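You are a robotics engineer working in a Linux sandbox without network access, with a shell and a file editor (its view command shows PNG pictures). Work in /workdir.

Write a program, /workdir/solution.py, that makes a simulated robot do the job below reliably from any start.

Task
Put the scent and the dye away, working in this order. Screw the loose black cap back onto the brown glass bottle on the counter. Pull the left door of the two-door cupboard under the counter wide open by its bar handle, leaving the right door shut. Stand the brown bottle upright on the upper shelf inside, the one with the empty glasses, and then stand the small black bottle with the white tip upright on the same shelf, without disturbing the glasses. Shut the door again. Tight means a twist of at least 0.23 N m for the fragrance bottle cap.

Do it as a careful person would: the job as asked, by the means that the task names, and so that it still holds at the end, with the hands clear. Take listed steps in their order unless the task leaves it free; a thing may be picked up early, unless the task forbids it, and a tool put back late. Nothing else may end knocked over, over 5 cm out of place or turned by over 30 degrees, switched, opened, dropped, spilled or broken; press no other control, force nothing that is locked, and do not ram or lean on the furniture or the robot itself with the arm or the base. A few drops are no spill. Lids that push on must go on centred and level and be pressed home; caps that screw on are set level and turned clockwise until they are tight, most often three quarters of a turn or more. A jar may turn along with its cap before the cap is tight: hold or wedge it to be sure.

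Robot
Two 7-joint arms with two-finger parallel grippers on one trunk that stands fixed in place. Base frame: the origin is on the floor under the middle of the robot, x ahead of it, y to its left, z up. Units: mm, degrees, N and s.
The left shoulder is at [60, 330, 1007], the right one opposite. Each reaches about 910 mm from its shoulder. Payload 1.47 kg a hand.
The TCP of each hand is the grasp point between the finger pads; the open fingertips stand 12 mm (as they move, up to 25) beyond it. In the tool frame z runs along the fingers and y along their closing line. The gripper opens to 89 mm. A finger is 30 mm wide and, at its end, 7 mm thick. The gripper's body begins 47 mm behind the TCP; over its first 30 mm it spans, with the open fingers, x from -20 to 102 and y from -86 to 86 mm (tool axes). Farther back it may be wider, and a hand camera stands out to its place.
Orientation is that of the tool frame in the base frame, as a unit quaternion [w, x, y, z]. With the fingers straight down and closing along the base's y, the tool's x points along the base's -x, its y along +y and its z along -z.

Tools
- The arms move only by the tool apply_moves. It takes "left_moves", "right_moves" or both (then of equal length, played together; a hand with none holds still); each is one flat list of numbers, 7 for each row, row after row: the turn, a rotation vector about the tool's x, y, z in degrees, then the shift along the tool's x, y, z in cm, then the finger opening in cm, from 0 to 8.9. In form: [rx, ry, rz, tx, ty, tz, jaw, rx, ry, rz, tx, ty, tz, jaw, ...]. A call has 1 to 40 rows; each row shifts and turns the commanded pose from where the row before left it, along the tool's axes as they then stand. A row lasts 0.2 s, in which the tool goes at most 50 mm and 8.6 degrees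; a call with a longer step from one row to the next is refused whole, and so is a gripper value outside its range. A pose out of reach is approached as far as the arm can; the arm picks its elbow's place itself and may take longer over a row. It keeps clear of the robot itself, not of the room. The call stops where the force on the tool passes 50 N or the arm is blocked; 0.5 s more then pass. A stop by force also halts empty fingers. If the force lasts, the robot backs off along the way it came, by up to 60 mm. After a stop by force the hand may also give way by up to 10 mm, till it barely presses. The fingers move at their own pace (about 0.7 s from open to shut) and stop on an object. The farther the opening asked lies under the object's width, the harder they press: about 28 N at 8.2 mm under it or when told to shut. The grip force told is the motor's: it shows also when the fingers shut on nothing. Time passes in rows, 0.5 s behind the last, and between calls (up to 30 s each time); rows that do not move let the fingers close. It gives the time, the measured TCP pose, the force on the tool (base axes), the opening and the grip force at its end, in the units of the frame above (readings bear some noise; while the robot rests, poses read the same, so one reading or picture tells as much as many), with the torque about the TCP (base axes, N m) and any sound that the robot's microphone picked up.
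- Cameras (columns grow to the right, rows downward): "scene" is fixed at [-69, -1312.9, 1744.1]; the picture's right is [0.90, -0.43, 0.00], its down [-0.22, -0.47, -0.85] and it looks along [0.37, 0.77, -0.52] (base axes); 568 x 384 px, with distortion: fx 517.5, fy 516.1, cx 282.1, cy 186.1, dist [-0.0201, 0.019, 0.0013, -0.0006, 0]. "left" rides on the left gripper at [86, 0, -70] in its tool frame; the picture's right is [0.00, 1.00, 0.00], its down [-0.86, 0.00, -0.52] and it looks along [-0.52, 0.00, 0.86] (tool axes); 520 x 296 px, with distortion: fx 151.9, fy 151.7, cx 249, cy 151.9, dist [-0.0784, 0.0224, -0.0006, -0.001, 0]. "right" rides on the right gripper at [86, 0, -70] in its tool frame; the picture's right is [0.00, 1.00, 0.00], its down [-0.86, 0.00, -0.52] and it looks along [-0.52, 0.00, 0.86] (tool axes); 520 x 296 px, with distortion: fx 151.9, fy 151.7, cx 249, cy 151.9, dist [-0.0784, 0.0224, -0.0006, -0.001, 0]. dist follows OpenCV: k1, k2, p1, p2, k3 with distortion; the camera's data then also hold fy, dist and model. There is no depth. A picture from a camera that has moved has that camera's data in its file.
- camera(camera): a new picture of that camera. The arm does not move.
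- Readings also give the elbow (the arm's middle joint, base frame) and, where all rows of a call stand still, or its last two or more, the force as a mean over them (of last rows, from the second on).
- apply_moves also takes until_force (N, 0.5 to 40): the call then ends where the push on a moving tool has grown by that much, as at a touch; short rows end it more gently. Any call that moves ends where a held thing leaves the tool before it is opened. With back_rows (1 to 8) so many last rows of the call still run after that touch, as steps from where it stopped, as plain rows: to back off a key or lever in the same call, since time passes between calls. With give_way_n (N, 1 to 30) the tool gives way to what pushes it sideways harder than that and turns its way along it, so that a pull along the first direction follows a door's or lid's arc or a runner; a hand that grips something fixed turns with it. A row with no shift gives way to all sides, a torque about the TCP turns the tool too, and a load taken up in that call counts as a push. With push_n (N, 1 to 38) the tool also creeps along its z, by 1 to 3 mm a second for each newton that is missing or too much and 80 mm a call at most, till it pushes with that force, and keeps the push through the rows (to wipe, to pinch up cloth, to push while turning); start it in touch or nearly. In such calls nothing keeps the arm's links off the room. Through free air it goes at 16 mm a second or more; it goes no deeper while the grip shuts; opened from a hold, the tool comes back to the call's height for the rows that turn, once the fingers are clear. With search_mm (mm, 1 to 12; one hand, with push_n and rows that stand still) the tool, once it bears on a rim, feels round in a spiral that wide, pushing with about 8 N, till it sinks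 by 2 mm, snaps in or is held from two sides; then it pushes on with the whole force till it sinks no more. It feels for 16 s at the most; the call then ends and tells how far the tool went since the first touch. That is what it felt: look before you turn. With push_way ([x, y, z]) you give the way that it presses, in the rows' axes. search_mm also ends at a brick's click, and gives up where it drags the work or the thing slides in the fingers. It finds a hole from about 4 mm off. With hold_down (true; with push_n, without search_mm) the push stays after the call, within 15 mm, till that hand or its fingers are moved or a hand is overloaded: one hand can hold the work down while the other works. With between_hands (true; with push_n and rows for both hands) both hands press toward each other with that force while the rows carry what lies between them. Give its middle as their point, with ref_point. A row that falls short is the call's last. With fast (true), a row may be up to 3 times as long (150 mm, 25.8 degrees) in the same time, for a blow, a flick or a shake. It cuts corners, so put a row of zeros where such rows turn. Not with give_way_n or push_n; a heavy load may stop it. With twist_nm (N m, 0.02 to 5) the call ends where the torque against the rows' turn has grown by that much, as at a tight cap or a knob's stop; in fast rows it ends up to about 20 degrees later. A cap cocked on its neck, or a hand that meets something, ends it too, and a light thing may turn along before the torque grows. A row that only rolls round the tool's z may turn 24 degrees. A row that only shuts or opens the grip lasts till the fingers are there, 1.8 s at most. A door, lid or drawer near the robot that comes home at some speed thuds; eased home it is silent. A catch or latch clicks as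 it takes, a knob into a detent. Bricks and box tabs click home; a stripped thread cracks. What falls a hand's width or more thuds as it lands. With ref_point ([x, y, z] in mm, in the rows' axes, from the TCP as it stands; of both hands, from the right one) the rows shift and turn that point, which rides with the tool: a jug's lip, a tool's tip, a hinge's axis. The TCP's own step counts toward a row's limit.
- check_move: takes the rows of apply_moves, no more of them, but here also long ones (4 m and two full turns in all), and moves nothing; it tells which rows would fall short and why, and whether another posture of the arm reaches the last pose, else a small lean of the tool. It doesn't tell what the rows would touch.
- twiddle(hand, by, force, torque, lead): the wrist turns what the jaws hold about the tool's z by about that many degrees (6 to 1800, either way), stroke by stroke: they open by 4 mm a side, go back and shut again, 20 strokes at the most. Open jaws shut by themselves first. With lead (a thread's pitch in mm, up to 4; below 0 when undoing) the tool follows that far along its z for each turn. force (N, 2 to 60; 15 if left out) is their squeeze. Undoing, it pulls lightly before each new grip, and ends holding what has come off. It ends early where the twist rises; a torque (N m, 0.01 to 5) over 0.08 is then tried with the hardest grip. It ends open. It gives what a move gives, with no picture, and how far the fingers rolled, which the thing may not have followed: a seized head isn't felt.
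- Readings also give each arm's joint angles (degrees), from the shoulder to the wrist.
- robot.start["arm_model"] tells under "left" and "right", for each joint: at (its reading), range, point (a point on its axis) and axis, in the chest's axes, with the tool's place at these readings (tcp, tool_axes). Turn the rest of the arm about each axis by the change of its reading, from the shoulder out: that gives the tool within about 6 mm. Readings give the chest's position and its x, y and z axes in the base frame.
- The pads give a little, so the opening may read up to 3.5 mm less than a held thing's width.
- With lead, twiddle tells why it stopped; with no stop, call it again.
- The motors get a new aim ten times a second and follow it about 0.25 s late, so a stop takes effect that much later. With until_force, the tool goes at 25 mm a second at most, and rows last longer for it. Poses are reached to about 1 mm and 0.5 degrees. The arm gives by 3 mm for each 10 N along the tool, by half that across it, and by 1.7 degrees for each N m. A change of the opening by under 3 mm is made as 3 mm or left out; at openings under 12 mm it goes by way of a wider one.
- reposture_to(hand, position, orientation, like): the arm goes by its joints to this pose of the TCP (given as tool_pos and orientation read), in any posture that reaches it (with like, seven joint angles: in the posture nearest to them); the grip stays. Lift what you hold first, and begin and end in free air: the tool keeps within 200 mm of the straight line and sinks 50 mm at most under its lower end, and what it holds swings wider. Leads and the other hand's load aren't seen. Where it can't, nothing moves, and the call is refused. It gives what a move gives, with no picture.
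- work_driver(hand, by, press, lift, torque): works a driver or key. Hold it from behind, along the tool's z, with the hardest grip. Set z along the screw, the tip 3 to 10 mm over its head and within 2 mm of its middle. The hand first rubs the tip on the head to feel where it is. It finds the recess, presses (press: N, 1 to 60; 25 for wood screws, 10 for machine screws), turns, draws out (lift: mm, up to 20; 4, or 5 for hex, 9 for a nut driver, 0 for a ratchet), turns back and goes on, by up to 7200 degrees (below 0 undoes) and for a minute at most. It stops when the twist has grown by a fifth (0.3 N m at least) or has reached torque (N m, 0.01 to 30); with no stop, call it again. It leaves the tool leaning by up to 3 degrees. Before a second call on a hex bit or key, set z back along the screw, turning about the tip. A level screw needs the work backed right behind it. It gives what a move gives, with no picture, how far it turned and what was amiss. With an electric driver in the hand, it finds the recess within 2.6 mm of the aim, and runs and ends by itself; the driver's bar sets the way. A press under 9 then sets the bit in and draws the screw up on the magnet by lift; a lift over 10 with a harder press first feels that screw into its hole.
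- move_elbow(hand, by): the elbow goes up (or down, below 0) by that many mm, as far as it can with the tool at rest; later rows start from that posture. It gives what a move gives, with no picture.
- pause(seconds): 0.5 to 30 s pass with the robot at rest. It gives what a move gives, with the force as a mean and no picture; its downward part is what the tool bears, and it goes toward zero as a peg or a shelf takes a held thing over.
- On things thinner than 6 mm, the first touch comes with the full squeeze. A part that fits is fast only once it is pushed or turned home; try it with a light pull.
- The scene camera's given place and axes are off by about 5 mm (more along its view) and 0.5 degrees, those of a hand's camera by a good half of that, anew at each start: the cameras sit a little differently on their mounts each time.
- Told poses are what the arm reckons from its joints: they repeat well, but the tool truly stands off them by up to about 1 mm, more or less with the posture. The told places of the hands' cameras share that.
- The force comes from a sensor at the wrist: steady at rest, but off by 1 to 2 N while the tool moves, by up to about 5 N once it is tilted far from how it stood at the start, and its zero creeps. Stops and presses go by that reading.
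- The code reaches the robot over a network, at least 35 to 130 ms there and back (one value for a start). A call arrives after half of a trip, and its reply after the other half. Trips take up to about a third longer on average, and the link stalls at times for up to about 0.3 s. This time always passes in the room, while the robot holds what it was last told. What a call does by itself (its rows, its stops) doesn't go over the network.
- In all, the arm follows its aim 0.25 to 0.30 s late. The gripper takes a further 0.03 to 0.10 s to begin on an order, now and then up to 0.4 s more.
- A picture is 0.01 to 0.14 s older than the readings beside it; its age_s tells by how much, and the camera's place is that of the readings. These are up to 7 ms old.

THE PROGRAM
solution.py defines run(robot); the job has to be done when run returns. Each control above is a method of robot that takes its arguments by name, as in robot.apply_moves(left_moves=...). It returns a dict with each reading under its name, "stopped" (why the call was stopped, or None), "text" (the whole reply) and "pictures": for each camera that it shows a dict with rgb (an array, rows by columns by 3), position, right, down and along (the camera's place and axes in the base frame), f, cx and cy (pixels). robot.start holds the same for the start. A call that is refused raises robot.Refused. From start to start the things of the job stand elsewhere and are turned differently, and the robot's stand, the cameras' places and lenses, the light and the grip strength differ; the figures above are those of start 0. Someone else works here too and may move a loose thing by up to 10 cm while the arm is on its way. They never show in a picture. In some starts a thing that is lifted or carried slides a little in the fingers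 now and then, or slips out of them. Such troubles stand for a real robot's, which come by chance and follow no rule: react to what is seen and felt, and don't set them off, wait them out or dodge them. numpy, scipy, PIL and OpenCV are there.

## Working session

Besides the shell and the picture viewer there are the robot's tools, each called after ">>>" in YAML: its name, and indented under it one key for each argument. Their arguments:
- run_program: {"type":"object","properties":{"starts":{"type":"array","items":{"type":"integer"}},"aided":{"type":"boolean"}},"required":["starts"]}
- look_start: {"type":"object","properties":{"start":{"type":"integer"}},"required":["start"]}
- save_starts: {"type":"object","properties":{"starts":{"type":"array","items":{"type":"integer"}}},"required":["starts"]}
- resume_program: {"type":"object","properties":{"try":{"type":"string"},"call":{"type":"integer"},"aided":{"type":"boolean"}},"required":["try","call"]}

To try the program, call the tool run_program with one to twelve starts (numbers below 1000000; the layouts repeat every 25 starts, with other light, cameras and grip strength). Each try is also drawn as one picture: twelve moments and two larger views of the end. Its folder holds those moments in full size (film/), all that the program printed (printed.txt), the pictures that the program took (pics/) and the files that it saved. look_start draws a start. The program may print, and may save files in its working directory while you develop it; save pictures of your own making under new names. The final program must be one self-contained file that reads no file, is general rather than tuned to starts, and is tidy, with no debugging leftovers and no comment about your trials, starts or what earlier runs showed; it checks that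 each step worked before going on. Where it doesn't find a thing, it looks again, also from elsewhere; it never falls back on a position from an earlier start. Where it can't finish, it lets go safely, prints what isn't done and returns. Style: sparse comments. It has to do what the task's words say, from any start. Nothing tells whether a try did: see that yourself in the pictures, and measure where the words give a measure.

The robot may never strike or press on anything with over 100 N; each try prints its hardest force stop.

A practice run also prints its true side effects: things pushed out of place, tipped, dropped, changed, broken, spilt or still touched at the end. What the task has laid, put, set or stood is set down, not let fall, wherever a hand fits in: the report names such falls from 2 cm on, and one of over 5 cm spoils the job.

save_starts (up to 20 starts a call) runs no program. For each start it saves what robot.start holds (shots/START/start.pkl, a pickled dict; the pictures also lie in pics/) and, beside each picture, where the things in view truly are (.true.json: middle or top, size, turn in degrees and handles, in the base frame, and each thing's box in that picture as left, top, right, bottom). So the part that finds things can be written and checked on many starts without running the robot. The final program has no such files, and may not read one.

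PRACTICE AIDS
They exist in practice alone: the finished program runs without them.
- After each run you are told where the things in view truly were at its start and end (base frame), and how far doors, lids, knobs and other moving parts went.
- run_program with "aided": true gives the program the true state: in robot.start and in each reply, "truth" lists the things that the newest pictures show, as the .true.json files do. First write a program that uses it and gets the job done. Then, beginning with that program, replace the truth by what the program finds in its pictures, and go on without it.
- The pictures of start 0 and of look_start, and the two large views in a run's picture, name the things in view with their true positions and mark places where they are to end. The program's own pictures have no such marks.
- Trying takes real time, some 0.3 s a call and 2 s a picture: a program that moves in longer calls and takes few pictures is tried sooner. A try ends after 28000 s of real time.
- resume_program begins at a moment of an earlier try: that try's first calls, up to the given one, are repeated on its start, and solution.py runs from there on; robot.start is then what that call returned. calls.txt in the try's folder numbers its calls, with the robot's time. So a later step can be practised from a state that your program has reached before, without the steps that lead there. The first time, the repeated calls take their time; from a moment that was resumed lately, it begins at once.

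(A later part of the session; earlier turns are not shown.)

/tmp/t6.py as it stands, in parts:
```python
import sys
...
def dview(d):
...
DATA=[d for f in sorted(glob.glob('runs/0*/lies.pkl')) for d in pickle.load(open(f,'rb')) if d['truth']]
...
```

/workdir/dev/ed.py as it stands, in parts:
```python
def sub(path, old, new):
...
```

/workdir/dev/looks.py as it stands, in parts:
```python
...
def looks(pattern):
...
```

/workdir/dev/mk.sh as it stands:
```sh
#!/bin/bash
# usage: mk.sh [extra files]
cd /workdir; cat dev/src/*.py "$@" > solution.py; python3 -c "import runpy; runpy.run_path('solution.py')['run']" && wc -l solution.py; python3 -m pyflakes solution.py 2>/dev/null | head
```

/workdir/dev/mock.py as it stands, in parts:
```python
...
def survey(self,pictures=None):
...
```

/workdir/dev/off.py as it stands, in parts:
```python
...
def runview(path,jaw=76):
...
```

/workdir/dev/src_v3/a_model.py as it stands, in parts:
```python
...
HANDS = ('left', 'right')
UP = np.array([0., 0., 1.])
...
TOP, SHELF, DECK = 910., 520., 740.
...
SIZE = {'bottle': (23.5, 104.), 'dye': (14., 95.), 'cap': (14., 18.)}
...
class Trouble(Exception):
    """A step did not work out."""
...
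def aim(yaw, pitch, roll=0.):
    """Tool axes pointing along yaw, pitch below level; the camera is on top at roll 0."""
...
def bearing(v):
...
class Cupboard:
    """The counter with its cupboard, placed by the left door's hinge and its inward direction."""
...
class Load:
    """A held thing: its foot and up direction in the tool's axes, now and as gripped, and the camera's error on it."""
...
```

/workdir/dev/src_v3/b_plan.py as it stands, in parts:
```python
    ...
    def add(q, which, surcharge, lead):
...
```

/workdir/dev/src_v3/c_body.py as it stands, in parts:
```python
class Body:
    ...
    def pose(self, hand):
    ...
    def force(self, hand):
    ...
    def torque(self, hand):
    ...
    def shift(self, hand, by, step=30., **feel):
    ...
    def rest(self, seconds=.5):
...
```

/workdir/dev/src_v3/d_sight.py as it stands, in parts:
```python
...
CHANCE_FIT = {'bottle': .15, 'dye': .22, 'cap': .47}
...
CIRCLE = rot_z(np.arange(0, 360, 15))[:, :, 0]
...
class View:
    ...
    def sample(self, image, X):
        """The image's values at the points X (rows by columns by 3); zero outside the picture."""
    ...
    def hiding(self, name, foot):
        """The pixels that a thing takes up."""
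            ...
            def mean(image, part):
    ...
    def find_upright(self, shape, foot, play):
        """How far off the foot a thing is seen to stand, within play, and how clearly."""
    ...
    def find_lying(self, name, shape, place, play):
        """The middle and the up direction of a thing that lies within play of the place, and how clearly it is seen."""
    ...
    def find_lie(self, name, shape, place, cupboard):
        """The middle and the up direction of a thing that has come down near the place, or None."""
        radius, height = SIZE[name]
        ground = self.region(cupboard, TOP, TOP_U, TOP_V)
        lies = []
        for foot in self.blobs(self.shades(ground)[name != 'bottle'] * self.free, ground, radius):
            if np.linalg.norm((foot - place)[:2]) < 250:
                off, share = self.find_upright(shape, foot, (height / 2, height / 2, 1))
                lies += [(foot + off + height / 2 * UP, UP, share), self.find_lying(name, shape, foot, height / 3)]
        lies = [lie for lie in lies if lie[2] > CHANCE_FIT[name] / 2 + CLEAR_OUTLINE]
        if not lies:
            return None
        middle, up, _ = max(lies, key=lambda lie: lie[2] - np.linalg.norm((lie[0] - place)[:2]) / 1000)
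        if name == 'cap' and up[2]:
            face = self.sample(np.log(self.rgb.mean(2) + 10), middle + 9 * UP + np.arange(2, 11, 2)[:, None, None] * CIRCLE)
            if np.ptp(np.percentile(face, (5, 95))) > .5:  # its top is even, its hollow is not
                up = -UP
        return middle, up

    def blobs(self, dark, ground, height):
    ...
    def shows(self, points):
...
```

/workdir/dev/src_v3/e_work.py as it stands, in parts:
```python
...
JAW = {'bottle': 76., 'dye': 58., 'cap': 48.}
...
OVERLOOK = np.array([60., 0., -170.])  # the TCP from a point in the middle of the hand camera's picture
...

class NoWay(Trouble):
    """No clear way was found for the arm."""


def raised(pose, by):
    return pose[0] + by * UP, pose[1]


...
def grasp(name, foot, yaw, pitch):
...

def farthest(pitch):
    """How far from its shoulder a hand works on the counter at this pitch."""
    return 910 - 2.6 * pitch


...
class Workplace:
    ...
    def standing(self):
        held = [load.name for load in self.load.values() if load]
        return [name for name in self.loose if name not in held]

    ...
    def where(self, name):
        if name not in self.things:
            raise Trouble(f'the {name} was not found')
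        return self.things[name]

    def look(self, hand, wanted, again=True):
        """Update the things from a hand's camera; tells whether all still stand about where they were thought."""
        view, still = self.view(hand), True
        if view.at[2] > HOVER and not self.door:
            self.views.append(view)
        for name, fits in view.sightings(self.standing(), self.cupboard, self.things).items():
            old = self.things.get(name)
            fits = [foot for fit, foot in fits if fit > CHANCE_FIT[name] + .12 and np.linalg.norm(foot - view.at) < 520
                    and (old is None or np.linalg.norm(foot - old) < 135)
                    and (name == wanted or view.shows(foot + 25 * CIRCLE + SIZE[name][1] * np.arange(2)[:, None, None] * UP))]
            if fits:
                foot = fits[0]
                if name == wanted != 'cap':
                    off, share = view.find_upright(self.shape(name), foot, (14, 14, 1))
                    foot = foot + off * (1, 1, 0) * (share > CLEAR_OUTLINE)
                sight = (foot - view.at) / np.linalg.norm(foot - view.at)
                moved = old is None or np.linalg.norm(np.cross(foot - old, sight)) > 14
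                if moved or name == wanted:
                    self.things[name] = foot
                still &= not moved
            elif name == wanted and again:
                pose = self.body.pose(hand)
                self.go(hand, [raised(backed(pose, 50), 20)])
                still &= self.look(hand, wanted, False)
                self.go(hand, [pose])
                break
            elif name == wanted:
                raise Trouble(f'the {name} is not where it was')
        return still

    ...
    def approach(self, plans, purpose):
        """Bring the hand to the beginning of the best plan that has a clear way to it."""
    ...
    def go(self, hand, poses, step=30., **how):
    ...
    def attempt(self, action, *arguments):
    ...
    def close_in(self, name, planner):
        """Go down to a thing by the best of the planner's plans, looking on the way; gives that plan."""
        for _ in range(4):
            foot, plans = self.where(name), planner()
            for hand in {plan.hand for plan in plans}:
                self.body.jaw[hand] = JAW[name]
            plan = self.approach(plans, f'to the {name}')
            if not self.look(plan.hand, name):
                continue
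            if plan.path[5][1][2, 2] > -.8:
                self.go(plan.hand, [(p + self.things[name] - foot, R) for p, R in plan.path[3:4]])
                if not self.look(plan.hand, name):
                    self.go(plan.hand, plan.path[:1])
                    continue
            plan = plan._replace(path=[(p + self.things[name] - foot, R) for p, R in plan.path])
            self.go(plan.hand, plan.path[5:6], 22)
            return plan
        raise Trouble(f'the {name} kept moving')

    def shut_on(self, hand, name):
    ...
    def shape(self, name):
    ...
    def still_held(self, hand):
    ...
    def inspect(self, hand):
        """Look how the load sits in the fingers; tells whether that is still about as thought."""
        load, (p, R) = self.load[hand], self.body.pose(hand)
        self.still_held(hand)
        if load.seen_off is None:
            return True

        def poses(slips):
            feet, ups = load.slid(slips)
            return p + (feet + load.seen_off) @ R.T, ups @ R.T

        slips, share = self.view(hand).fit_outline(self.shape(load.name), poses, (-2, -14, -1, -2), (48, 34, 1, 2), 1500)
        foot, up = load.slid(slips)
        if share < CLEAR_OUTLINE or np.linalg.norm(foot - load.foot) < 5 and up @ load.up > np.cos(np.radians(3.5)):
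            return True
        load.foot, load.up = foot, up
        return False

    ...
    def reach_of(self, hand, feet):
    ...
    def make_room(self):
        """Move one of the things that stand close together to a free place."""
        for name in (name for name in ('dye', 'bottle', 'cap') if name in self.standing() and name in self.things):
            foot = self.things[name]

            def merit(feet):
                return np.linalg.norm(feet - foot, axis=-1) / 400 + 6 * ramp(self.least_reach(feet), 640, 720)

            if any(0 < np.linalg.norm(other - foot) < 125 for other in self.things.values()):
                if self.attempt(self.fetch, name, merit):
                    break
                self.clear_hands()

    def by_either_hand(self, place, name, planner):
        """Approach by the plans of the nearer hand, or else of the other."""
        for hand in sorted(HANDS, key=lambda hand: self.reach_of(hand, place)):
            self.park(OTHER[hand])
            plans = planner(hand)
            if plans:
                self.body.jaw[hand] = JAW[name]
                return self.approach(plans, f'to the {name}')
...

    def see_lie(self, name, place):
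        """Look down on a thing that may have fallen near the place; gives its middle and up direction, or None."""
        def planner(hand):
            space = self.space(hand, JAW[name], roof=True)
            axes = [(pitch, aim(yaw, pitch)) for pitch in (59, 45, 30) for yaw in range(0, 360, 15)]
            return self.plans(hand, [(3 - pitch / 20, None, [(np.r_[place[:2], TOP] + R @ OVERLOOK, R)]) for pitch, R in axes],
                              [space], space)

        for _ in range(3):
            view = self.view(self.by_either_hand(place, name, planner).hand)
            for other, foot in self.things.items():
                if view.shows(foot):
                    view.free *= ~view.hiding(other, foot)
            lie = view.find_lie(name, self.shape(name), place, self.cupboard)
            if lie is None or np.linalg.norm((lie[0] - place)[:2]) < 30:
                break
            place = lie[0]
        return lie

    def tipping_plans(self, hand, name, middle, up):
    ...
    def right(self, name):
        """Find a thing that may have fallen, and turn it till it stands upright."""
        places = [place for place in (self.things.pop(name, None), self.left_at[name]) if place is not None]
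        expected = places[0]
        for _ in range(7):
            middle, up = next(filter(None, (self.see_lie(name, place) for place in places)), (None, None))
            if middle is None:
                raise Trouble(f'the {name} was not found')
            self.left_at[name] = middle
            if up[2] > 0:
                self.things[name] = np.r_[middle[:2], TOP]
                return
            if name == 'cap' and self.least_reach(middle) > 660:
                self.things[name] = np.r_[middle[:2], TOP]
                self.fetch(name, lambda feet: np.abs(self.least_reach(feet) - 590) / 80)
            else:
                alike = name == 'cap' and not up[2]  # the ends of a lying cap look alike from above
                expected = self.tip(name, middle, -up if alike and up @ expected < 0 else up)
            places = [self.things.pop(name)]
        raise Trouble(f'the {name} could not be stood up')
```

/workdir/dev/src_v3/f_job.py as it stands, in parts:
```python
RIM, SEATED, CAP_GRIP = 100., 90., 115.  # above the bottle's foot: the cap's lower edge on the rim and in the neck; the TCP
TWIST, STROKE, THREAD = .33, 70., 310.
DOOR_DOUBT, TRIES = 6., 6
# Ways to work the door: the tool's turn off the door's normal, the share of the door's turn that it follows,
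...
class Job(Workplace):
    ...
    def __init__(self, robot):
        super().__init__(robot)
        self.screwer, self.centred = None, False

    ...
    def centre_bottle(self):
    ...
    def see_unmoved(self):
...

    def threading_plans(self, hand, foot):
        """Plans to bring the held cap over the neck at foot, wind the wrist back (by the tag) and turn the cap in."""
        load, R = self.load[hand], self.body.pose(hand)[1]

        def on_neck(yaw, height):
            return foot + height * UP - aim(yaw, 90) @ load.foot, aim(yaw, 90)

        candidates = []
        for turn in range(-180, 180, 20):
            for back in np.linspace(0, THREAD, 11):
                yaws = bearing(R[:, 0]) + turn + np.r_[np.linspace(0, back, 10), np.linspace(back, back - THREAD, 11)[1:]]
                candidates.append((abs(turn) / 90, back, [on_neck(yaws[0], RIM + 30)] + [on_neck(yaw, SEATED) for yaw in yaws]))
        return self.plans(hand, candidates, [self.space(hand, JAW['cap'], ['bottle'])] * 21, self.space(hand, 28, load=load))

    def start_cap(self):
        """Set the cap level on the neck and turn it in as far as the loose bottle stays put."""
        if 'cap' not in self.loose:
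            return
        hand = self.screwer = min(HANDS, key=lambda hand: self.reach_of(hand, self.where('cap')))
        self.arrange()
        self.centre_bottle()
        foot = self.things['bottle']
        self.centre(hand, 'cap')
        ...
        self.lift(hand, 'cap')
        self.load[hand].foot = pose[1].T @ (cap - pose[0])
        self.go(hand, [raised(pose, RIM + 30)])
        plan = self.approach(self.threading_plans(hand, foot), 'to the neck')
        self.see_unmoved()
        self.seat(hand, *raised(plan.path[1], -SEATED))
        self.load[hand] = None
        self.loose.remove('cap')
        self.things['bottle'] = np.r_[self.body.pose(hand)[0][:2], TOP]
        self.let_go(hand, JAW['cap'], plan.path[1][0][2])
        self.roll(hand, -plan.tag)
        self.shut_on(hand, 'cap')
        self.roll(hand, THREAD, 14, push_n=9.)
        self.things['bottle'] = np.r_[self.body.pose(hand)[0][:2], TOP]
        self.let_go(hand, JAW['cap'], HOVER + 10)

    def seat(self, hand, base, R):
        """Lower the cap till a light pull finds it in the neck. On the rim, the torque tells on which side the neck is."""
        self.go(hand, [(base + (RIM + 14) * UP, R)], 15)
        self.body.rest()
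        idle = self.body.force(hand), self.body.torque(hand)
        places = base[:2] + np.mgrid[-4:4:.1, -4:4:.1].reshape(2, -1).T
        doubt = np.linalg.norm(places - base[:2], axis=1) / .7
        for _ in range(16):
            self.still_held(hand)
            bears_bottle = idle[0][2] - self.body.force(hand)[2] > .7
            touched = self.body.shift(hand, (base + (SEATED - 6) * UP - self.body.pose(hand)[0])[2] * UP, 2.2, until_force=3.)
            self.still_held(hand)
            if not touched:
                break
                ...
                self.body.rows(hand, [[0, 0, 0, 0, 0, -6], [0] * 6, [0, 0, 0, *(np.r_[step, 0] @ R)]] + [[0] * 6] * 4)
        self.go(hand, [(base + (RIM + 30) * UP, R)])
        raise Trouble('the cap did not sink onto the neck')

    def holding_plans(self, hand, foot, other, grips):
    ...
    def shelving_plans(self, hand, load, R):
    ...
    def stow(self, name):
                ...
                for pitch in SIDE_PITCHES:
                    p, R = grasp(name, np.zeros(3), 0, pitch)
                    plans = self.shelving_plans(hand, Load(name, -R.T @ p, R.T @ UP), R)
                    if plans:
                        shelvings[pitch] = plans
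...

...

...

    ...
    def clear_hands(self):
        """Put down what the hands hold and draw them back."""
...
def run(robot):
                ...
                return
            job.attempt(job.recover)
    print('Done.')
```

```bash
cd /workdir && n=$(grep -n "to the neck" runs/043_start80/log.txt | head -1 | cut -d: -f1); sed -n "$n,$((n+38))p" runs/043_start80/log.txt | cut -c1-190
```

```text
  > left to the neck n113 cost 0.6 lead True tag 0.0 q [-35.  29.  38.  66. -18.  90. 135.] dev 0.6
    true l B[645, 432, 960]/0 D[710, 611, 954]/0 C[645, 433, 1054]/0
   fit open bottle [-1.5  2.8 -1. ] 0.51
   look 51 bottle {'dye': [712.6, 614.3], 'bottle': [647.6, 430.4]}
   #52 t96.5 apply_ l2  p[645.3, 430.5, 1052.3] F[0.0, 0.1, 0.3] T[-0.02, 0.01, -0.01] w27.6/24 
   #53 t97.7 pause l {'seconds': 0.5} p[645.3, 430.3, 1052.4] F[0.3, 0.1, 0.2] T[-0.01, 0.04, -0.01] w27.6/24 
   #54 t100.6 apply_ l14 {'until_force': 3.0} p[644.7, 430.5, 1034.6] F[-0.1, -0.1, 0.9] T[0.02, 0.02, -0.01] w27.6/24 stopped in row 11 (left hand): the force on the tool changed by as muc
   #55 t102.2 apply_ l5  p[645.0, 430.5, 1034.4] F[-0.4, -0.1, 4.2] T[0.05, 0.01, 0.0] w27.6/24 
   #56 t104.3 apply_ l7  p[644.9, 432.5, 1037.4] F[-0.1, -0.1, 0.0] T[0.01, -0.01, -0.01] w27.6/24 
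   #57 t106.5 apply_ l7 {'until_force': 3.0} p[644.6, 432.3, 1024.4] F[0.3, -0.2, 0.5] T[0.01, 0.02, -0.01] w27.6/24 stopped in row 7 (left hand): the force on the tool changed by as much
   #58 t108.2 apply_ l5  p[644.6, 432.3, 1024.4] F[-1.0, 0.1, 4.4] T[-0.04, 0.04, -0.02] w27.6/24 
   #59 t110.2 apply_ l7  p[646.0, 432.5, 1027.2] F[0.3, 0.3, -1.2] T[-0.04, 0.04, -0.01] w27.6/24 
   #60 t111.7 apply_ l3 {'until_force': 3.0} p[645.2, 432.5, 1024.6] F[0.5, 0.3, 2.1] T[-0.01, -0.07, 0.01] w27.6/23 
   #61 t112.7 apply_ l2  p[644.9, 431.4, 1066.6] F[0.2, -0.2, -1.4] T[0.04, 0.02, -0.01] w27.6/24 
Trouble: the cap did not sink onto the neck.
   #62 t115.8 apply_ l5  p[560.7, 525.6, 1012.6] F[0.0, 0.1, 1.1] T[0.08, 0.17, -0.02] w27.2/24 stopped in row 5 (left hand): the force on the tool passed its limit a stops so far: 1, the ha
Trouble: the left hand was stopped (stopped in row 5 (left hand): the force on the tool passed its limit at 50 N (the readings are from after the stop); the commanded pose is now the measure
   #63 t118.2 apply_ l2  p[567.3, 525.8, 1011.6] F[-1.3, 0.7, 3.3] T[-0.11, 0.22, -0.03] w27.2/23 stopped in row 2 (left hand): the force on the tool passed its limit a stops so far: 2, the 
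Trouble: the left hand was stopped (stopped in row 2 (left hand): the force on the tool passed its limit at 63 N (the readings are from after the stop); the commanded pose is now the measure
   #64 t121.3 apply_ l7  p[576.2, 522.9, 1011.5] F[-1.5, -0.7, 4.9] T[-0.13, 0.33, 0.01] w27.6/24 stopped in row 7 (left hand): the force on the tool passed its limit a stops so far: 3, the 
Trouble: the left hand was stopped (stopped in row 7 (left hand): the force on the tool passed its limit at 57 N (the readings are from after the stop); the commanded pose is now the measure
   #65 t122.5 apply_ l16 {'until_force': 4.0} p[576.1, 522.6, 1011.6] F[0.2, 0.2, 1.2] T[0.0, 0.03, 0.0] w27.2/24 stopped in row 3 (left hand): the force on the tool changed by as much stops
   #66 t123.8 apply_ l1  p[576.4, 523.5, 1011.3] F[0.0, -0.2, 0.3] T[0.03, 0.0, 0.0] w51.6/0  stops so far: 3, the hardest at 63 N
   #67 t125.9 apply_ l7  p[574.0, 522.2, 1130.4] F[0.3, 0.3, -0.1] T[-0.03, 0.04, -0.01] w51.6/0  stops so far: 3, the hardest at 63 N
    true s B[578, 522, 960]/0 D[710, 611, 954]/0 C[578, 522, 1008]/0
    true l B[578, 522, 960]/0 D[710, 611, 954]/0 C[578, 522, 1008]/0
    true r B[578, 522, 960]/0 D[710, 611, 954]/0 C[578, 522, 1008]/0
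   #71 t131.0 apply_ r12  p[333.7, -11.1, 1177.1] F[-0.7, -0.1, 1.1] T[0.02, -0.08, -0.02] w88.8/0  stops so far: 3, the hardest at 63 N
  > right to look over the counter n201 cost 0.3 lead True tag  q [ 16. -24.  24. 107.  12.  79. -10.] dev 0.6
    true r B[578, 522, 960]/0 D[710, 611, 954]/0 C[578, 522, 1008]/0
    true s B[578, 522, 960]/0 D[710, 611, 954]/0 C[578, 522, 1008]/0
   #74 t137.1 apply_ l18  p[474.0, 401.3, 1176.8] F[0.0, 0.4, 0.3] T[-0.05, 0.01, -0.01] w88.8/0  stops so far: 3, the hardest at 63 N
  > left to look over the counter n224 cost 0.4 lead True tag  q [-44. -24.  25. 107.  12.  79. -10.] dev 0.3
    true l B[578, 522, 960]/0 D[710, 611, 954]/0 C[578, 522, 1008]/0
    true s B[578, 522, 960]/0 D[710, 611, 954]/0 C[578, 522, 1008]/0
   #77 t140.9 apply_ r5  p[451.2, 126.1, 1177.7] F[-0.6, -0.5, 0.1] T[0.09, -0.09, -0.01] w88.8/0  stops so far: 3, the hardest at 63 N
  > right to look over the counter n173 cost 0.3 lead True tag  q [17.  3. 34. 91. -2. 56.  1.] dev 0.5
    true r B[578, 522, 960]/0 D[710, 611, 954]/0 C[578, 522, 1008]/0
    true s B[578, 522, 960]/0 D[710, 611, 954]/0 C[578, 522, 1008]/0
```

```bash
cd /workdir && cat > /tmp/t11.py <<'E'
import sys; sys.argv=['x']
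exec(open('/tmp/t6.py').read().split("if __name__")[0])
exec(open('dev/looks.py').read().split("if __name__")[0])
cases=[(dview(d),np.array(d['truth'][0]['centre'],float),d['truth'][0]['tilt'],Cupboard(*d['cup']),'lies') for d in DATA if d['name']=='cap']
for d in looks('runs/037_start*')+looks('runs/043_start*'):
    if 'C' in d['T'] and 'scene' not in d['pic'] and d['T']['C'][0][2]<926 and d['T']['C'][0][2]>905 and 10<d['T']['C'][1]<170:
        cases.append((runview(d['pic'],d['jaw']),d['T']['C'][0],d['T']['C'][1],d['cup'],d['pic'][5:]))
for v,c,tilt,cup,tag in cases:
    if not 10<tilt<170 or not v.shows(c+25*CIRCLE) or np.linalg.norm(c-v.at)>400: continue
    steep=(v.at-c)[2]/np.linalg.norm(v.at-c)
    foot=np.r_[c[:2],TOP]
    off,share=v.find_upright('cap',foot,(9,9,1))
    m,up,s2=v.find_lying('cap','cap',foot,6)
    print(tag,tilt,'steep %.2f dist %.0f upright %.2f lying %.2f'%(steep,np.linalg.norm(c-v.at),share,s2),(m-c).round(),bearing(up).round())
E
export OMP_NUM_THREADS=1 OPENBLAS_NUM_THREADS=1; time python3 /tmp/t11.py
```

```text
lies 90 steep 0.93 dist 237 upright 0.45 lying 0.72 [-0. -4.  0.] -155.0
lies 90 steep 0.93 dist 238 upright 0.35 lying 0.73 [-0.  3.  0.] 36.0
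lies 90 steep 1.00 dist 254 upright 0.49 lying 0.73 [1. 5. 0.] 29.0
lies 90 steep 0.94 dist 236 upright 0.66 lying 0.71 [-4.  2.  0.] -46.0
lies 90 steep 0.94 dist 236 upright 0.42 lying 0.76 [-4. -2.  0.] 135.0
lies 90 steep 1.00 dist 254 upright 0.50 lying 0.74 [-1.  4.  0.] -45.0
lies 90 steep 0.93 dist 238 upright 0.65 lying 0.64 [5. 2. 0.] 151.0
lies 90 steep 0.93 dist 237 upright 0.39 lying 0.77 [ 2. -5.  0.] -28.0
lies 90 steep 1.00 dist 254 upright 0.51 lying 0.76 [ 4. -3.  0.] -32.0
lies 90 steep 0.93 dist 237 upright 0.64 lying 0.67 [ 4. -3.  0.] 150.0
lies 90 steep 0.93 dist 237 upright 0.57 lying 0.60 [ 4. -5.  0.] 157.0
lies 90 steep 1.00 dist 253 upright 0.46 lying 0.72 [ 5. -3.  0.] -32.0
043_start29/pics/371_right 90.0 steep 1.00 dist 267 upright 0.50 lying 0.74 [2. 0. 0.] 165.0
real	0m11.950s
user	0m9.106s
sys	0m1.913s
```

```bash
cd /workdir && cp -r dev/src dev/src_v3b && cat dev/ed.py && sed -n 1,60p dev/src/a_model.py && grep -n "class Load" -A40 dev/src/a_model.py
```

```text
def sub(path, old, new):
    s=open(path).read(); assert s.count(old)==1,(path,old,s.count(old)); open(path,'w').write(s.replace(old,new))
A,B,C,D,E,F=['dev/src/'+n for n in ('a_model.py','b_plan.py','c_body.py','d_sight.py','e_work.py','f_job.py')]
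"""Cap the scent bottle, open the cupboard, shelve scent and dye, shut the door (mm, degrees, N)."""
from collections import namedtuple

import cv2
import numpy as np
from scipy import ndimage, optimize
from scipy.sparse.csgraph import dijkstra
from scipy.spatial.transform import Rotation

HANDS = ('left', 'right')
UP = np.array([0., 0., 1.])

# Furniture measures. Cupboard frame: origin under the left door's hinge, u inward, v to the left.
TOP, SHELF, DECK = 910., 520., 740.
TOP_U, TOP_V, TOP_THICK = (-40., 588.), (-790., 510.), 40.
DOOR_WIDTH, DOOR_THICK = 385., 19.
BAR_U, BAR_V, RIGHT_BAR_V, BAR_Z = -38., -349., -422., (660., 832.)
DECK_X, DECK_Y = (-130., 161.), (-455., 455.)

# Radius and height of the things and of their parts, and the balls (height, radius) that stand for them when held.
SIZE = {'bottle': (23.5, 104.), 'dye': (14., 95.), 'cap': (14., 18.)}
BULK = {'bottle': [(23.5, 70), (14, 104)], 'dye': [(14, 63), (10, 92)], 'cap': [(14, 18)]}
BALLS = {'bottle': [(28, 25), (55, 25), (88, 17)], 'dye': [(18, 15), (40, 15), (62, 15), (84, 12)], 'cap': [(12, 9)]}

# Arm hull as capsules: link, both ends from the shoulder with all joints at zero, radius.
HULL = [(0, (0, 0, -240), (0, 0, 0), 52), (0, (0, 50, 0), (0, 50, 0), 52),
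        (1, (0, 80, 0), (0, 80, 125), 50), (1, (0, 40, 125), (0, 0, 125), 52), (1, (0, 0, 165), (0, 0, 200), 50),
        (2, (25, 20, 245), (52, 28, 293), 50), (2, (52, -15, 293), (52, -15, 293), 48),
        (3, (52, -62, 293), (-25, -60, 395), 46), (3, (-25, 0, 380), (-25, 0, 480), 47),
        (4, (-25, 0, 520), (-25, -55, 600), 42), (4, (-25, -52, 635), (-25, -52, 635), 41),
        (5, (-25, 0, 635), (-25, 32, 635), 42), (5, (-63, 22, 637), (-101, 0, 635), 44),
        (5, (-101, 0, 668), (-101, 0, 700), 42), (6, (-101, 0, 735), (-101, 0, 735), 44)]
PALM = [(0, y, -118, 37) for y in (-20, 20)] + [(0, y, -88, 32) for y in (-24, 0, 24)] + \
       [(x, y, -59, 13) for x in (-10, 10) for y in (-36, -12, 12, 36)] + \
       [(-42, y, z, 16) for y in (-8, 8) for z in (-113, -90)] + [(92, 0, -78, 19), (68, 0, -98, 10), (50, 0, -111, 10)]
ARM_MARGIN, PALM_MARGIN, TIGHTEST_ELBOW = 10., 3., 166.


class Trouble(Exception):
    """A step did not work out."""


def rot_z(angle):
    a = np.radians(np.asarray(angle, float))
    c, s, o = np.cos(a), np.sin(a), np.zeros_like(a)
    return np.stack([c, -s, o, s, c, o, o, o, o + 1], -1).reshape(a.shape + (3, 3))


def aim(yaw, pitch, roll=0.):
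    """Tool axes pointing along yaw, pitch below level; the camera is on top at roll 0."""
    c, s = np.cos(np.radians(pitch)), np.sin(np.radians(pitch))
    return rot_z(yaw) @ np.array([[s, 0, c], [0, -1, 0], [c, 0, -s]]) @ rot_z(roll)


def bearing(v):
    return np.degrees(np.arctan2(v[1], v[0]))


def turn_between(R0, R1):
    """Rotation vectors (base axes, radians) that take R0 to R1."""
293:class Load:
294-    """A held thing: its foot and up direction in the tool's axes, now and as gripped, and the camera's error on it."""
295-
296-    def __init__(self, name, foot, up):
297-        self.name, self.foot, self.up = name, foot, up
298-        self.gripped, self.seen_off = (foot, up), None
299-
300-    def balls(self):
301-        return np.array([[*(self.foot + self.up * z), r] for z, r in BALLS[self.name]])
302-
303-    def lean(self, R):
304-        return np.degrees(np.arccos(np.clip((R @ self.up)[..., 2], -1, 1)))
305-
306-    def levelled(self, R, share=1.):
307-        """The tool's axes R, turned to hold the thing upright."""
308-        axis = np.cross(R @ self.up, UP)
309-        axis *= (share * np.radians(self.lean(R)) / np.maximum(np.linalg.norm(axis, axis=-1), 1e-9))[..., None]
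310-        return Rotation.from_rotvec(axis).as_matrix() @ R
311-
312-    def slid(self, slips):
313-        """Feet and up directions after slips: the top goes down, toward the hand and across, and tilts with that."""
314-        down, back, across, tilt = slips.T[..., None]
315-        foot, up = self.gripped
316-        toward, angle = np.cross((0, 1, 0), up), np.radians(back + tilt)
317-        ups = np.cos(angle) * up + np.sin(angle) * toward
318-        return foot + (80 - down) * up + back * toward + across * (0, 1, 0) - 80 * ups, ups
```

```bash
cd /workdir && python3 - <<'E'
exec(open('dev/ed.py').read())
sub(D, """        middle, up, _ = max(lies, key=lambda lie: lie[2] - np.linalg.norm((lie[0] - place)[:2]) / 1000)
        if name == 'cap' and up[2]:
            face = self.sample(np.log(self.rgb.mean(2) + 10), middle + 9 * UP + np.arange(2, 11, 2)[:, None, None] * CIRCLE)
            if np.ptp(np.percentile(face, (5, 95))) > .5:  # its top is even, its hollow is not
                up = -UP
        return middle, up
""", """        return max(lies, key=lambda lie: lie[2] - np.linalg.norm((lie[0] - place)[:2]) / 1000)[:2]

    def shows_hollow(self, foot):
        \"\"\"Whether a cap that is seen at a slant has its open end up: its top is even, its hollow is not.\"\"\"
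        top = foot + self.find_upright('cap', foot, (9, 9, 1))[0] + SIZE['cap'][1] * UP
        face = self.sample(np.log(self.rgb.mean(2) + 10), top + np.arange(2, 11, 2)[:, None, None] * CIRCLE)
        return np.ptp(np.percentile(face, (5, 95))) > .62
""")
sub(E, """class NoWay(Trouble):
    \"\"\"No clear way was found for the arm.\"\"\"
""", """class NoWay(Trouble):
    \"\"\"No clear way was found for the arm.\"\"\"


class Missing(Trouble):
    \"\"\"A thing was not found.\"\"\"
""")
sub(E, """        if name not in self.things:
            raise Trouble(f'the {name} was not found')""", """        if name not in self.things:
            raise Missing(f'the {name} was not found')""")
sub(E, """            if middle is None:
                raise Trouble(f'the {name} was not found')""", """            if middle is None:
                raise Missing(f'the {name} was not found')""")
sub(E, """            if fits:
                foot = fits[0]
""", """            if name == wanted == 'cap' and not fits:  # in a glare it looks light, but its outline shows
                off, share = view.find_upright(name, old, (14, 14, 1))
                fits = [old + off * (1, 1, 0)] if share > CHANCE_FIT[name] + .1 else []
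            if fits:
                foot = fits[0]
""")
sub(E, """    def see_lie(self, name, place):
        \"\"\"Look down on a thing that may have fallen near the place; gives its middle and up direction, or None.\"\"\"
        def planner(hand):
            space = self.space(hand, JAW[name], roof=True)
            axes = [(pitch, aim(yaw, pitch)) for pitch in (59, 45, 30) for yaw in range(0, 360, 15)]
            return self.plans(hand, [(3 - pitch / 20, None, [(np.r_[place[:2], TOP] + R @ OVERLOOK, R)]) for pitch, R in axes],
                              [space], space)

        for _ in range(3):
            view = self.view(self.by_either_hand(place, name, planner).hand)
            for other, foot in self.things.items():
                if view.shows(foot):
                    view.free *= ~view.hiding(other, foot)
            lie = view.find_lie(name, self.shape(name), place, self.cupboard)
            if lie is None or np.linalg.norm((lie[0] - place)[:2]) < 30:
                break
            place = lie[0]
        return lie
""", """    def overlook(self, name, place, pitches):
        \"\"\"A view of the place from a hand at one of the pitches, the first if it can.\"\"\"
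        def planner(hand):
            space = self.space(hand, JAW[name], roof=True)
            axes = [(.75 * rank, aim(yaw, pitch)) for rank, pitch in enumerate(pitches) for yaw in range(0, 360, 15)]
            return self.plans(hand, [(extra, None, [(np.r_[place[:2], TOP] + R @ OVERLOOK, R)]) for extra, R in axes],
                              [space], space)

        view = self.view(self.by_either_hand(place, name, planner).hand)
        for other, foot in self.things.items():
            if view.shows(foot):
                view.free *= ~view.hiding(other, foot)
        return view

    def see_lie(self, name, place):
        \"\"\"Look down on a thing that may have fallen near the place; gives its middle and up direction, or None.\"\"\"
        for _ in range(3):
            lie = self.overlook(name, place, (59, 45, 30)).find_lie(name, self.shape(name), place, self.cupboard)
            if lie is None or np.linalg.norm((lie[0] - place)[:2]) < 30:
                break
            place = lie[0]
        if lie and name == 'cap' and lie[1][2]:
            foot = np.r_[lie[0][:2], TOP]
            return lie[0], -UP if self.overlook(name, foot, (82, 34)).shows_hollow(foot) else UP
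        return lie
""")
sub(F, """    def threading_plans(self, hand, foot):
        \"\"\"Plans to bring the held cap over the neck at foot, wind the wrist back (by the tag) and turn the cap in.\"\"\"
        load, R = self.load[hand], self.body.pose(hand)[1]
""", """    def threading_plans(self, hand, load):
        \"\"\"Plans to bring the cap over the neck, wind the wrist back (by the tag) and turn the cap in.\"\"\"
        foot, R = self.where('bottle'), self.body.pose(hand)[1]
""")
sub(F, """        return self.plans(hand, candidates, [self.space(hand, JAW['cap'], ['bottle'])] * 21, self.space(hand, 28, load=load))

    def start_cap(self):
        \"\"\"Set the cap level on the neck and turn it in as far as the loose bottle stays put.\"\"\"
        if 'cap' not in self.loose:
            return
        hand = self.screwer = min(HANDS, key=lambda hand: self.reach_of(hand, self.where('cap')))
""", """        return self.plans(hand, candidates, [self.space(hand, JAW['cap'], ['bottle'])] * 21,
                          self.space(hand, JAW['cap'], load=load))

    def take_cap(self):
        hand = self.screwer = min(HANDS, key=lambda hand: self.reach_of(hand, self.where('cap')))
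""")
sub(F, """        self.go(hand, [raised(pose, RIM + 30)])
        plan = self.approach(self.threading_plans(hand, foot), 'to the neck')
        self.see_unmoved()
        self.seat(hand, *raised(plan.path[1], -SEATED))
""", """        self.go(hand, [raised(pose, RIM + 30)])

    def start_cap(self):
        \"\"\"Set the cap level on the neck and turn it in as far as the loose bottle stays put.\"\"\"
        if 'cap' not in self.loose:
            return
        lost = self.screwer and 'cap' not in self.things  # then it may lie on the neck
        if lost:
            self.centre_bottle()
            self.body.jaw[self.screwer] = JAW['cap']
        else:
            self.take_cap()
        hand = self.screwer
        load = self.load[hand] or held('cap', 90)
        plan = self.approach(self.threading_plans(hand, load), 'to the neck')
        self.see_unmoved()
        base = raised(plan.path[1], -SEATED)
        self.go(hand, [raised(base, RIM + 14)], 15)
        self.body.rest()
        idle = self.body.force(hand), self.body.torque(hand)
        if lost:
            self.go(hand, [raised(base, SEATED + 2)], 15)
            self.shut_on(hand, 'cap')
            self.load[hand] = load
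            self.go(hand, [raised(base, SEATED + 7)] * 5)
        self.seat(hand, *base, idle)
""")
sub(F, """    def seat(self, hand, base, R):
        \"\"\"Lower the cap till a light pull finds it in the neck. On the rim, the torque tells on which side the neck is.\"\"\"
        self.go(hand, [(base + (RIM + 14) * UP, R)], 15)
        self.body.rest()
        idle = self.body.force(hand), self.body.torque(hand)
        places =""", """    def seat(self, hand, base, R, idle):
        \"\"\"Lower the cap till a light pull finds it in the neck. On the rim, the torque tells on which side the neck is.\"\"\"
        def lower():
            self.still_held(hand)
            bears_bottle = idle[0][2] - self.body.force(hand)[2] > .7
            touched = self.body.shift(hand, (base[2] + SEATED - 14 - self.body.pose(hand)[0][2]) * UP, 2.2, until_force=3.)
            self.still_held(hand)
            return touched, bears_bottle

        places =""")
sub(F, """            self.still_held(hand)
            bears_bottle = idle[0][2] - self.body.force(hand)[2] > .7
            touched = self.body.shift(hand, (base + (SEATED - 6) * UP - self.body.pose(hand)[0])[2] * UP, 2.2, until_force=3.)
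            self.still_held(hand)
            if not touched:
""", """            touched, bears_bottle = lower()
            if not touched:
""")
sub(F, """        self.go(hand, [(base + (RIM + 30) * UP, R)])
        raise Trouble('the cap did not sink onto the neck')
""", """        self.go(hand, [(base + (RIM + 14) * UP, R)] * 5)
        if not all(lower()):
            self.go(hand, [(base + (RIM + 30) * UP, R)])
            raise Trouble('the cap did not sink onto the neck')
""")
sub(E, """def farthest(pitch):""", """def held(name, pitch):
    \"\"\"A thing as the load of a hand that has grasped it at this pitch.\"\"\"
    p, R = grasp(name, np.zeros(3), 0, pitch)
    return Load(name, -R.T @ p, R.T @ UP)


def farthest(pitch):""")
sub(F, """                    p, R = grasp(name, np.zeros(3), 0, pitch)
                    plans = self.shelving_plans(hand, Load(name, -R.T @ p, R.T @ UP), R)
""", """                    plans = self.shelving_plans(hand, held(name, pitch), aim(0, pitch))
""")
sub(E, """        held = [load.name for load in self.load.values() if load]
        return [name for name in self.loose if name not in held]""", """        carried = [load.name for load in self.load.values() if load]
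        return [name for name in self.loose if name not in carried]""")
sub(F, """            job.attempt(job.recover)
""", """            for _ in range(4):
                if job.attempt(job.recover) or isinstance(job.trouble, Missing):
                    break
""")
sub(F, "DOOR_DOUBT, TRIES = 6., 6", "DOOR_DOUBT, TRIES = 6., 7")
E
grep -n "def spaced" -A12 dev/src/a_model.py; grep -n "def between" -A8 dev/src/a_model.py
```

```text
73:def spaced(poses, step, turn):
74-    """Poses along the given ones, from after the first on, with steps no longer than given."""
75-    out = []
76-    for a, b in zip(poses, poses[1:]):
77-        out += between(a, b, int(span(a, b, step, turn)) + 1)
78-    return out
79-
80-
81-def span(a, b, step, turn):
82-    return max(np.linalg.norm(b[0] - a[0]) / step, np.degrees(Rotation.from_matrix(b[1] @ a[1].T).magnitude()) / turn)
83-
84-
85-def thinned(poses):
67:def between(a, b, n):
68-    """n poses from just after pose a up to pose b."""
69-    w = Rotation.from_matrix(b[1] @ a[1].T).as_rotvec()
70-    return [(a[0] + (b[0] - a[0]) * f, Rotation.from_rotvec(w * f).as_matrix() @ a[1]) for f in np.arange(1, n + 1) / n]
71-
72-
73-def spaced(poses, step, turn):
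74-    """Poses along the given ones, from after the first on, with steps no longer than given."""
75-    out = []
```

```bash
cd /workdir && python3 - <<'E'
exec(open('dev/ed.py').read())
sub(F, """            self.go(hand, [raised(base, SEATED + 7)] * 5)
""", """            self.go(hand, [raised(base, SEATED + 7)])
            self.body.rest()
""")
sub(F, """        self.go(hand, [(base + (RIM + 14) * UP, R)] * 5)
""", """        self.go(hand, [(base + (RIM + 14) * UP, R)])
        self.body.rest()
""")
sub(F, """        self.clear_hands()
        self.left_at.update(self.things)
        self.survey()
        for name in self.standing():
            if name in self.left_at and (name not in self.things or name == self.handled and not stuck):
                self.right(name)
        if stuck:
            self.make_room()
""", """        if not stuck:
            self.doubtful.add(self.handled)
        self.clear_hands()
        self.left_at.update(self.things)
        self.survey()
        if stuck:
            self.make_room()
        for name in self.standing():
            if name in self.left_at and (name in self.doubtful or name not in self.things):
                self.right(name)
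                self.doubtful.discard(name)
""")
sub(F, "self.screwer, self.centred = None, False", "self.screwer, self.centred, self.doubtful = None, False, set()")
E
dev/mk.sh dev/dbg.py; export OMP_NUM_THREADS=1 OPENBLAS_NUM_THREADS=1; (python3 dev/mock.py 4 > /tmp/m4.txt 2>&1 &  python3 dev/mock.py 17 > /tmp/m17.txt 2>&1; wait); tail -n 4 /tmp/m4.txt /tmp/m17.txt | cut -c1-200
```

```text
2118 solution.py
==> /tmp/m4.txt <==
4 Done.  sim 208 calls 105 rep 6 pics 26 door 88/0 gap (2.3, 44, 1) lean 0 cpu 87 [0] fetch-bottle [66] [27] [49] [22] [23] [21]

==> /tmp/m17.txt <==
17 Done.  sim 230 calls 115 rep 9 pics 31 door 88/0 gap (2.9, 113, 1) lean 24 cpu 80 [0] to set the bottle down:4.5 fetch-bottle [66] to set the bottle down:5.8 [51] [31] to the bottle:4.5 [40] [23] [
```

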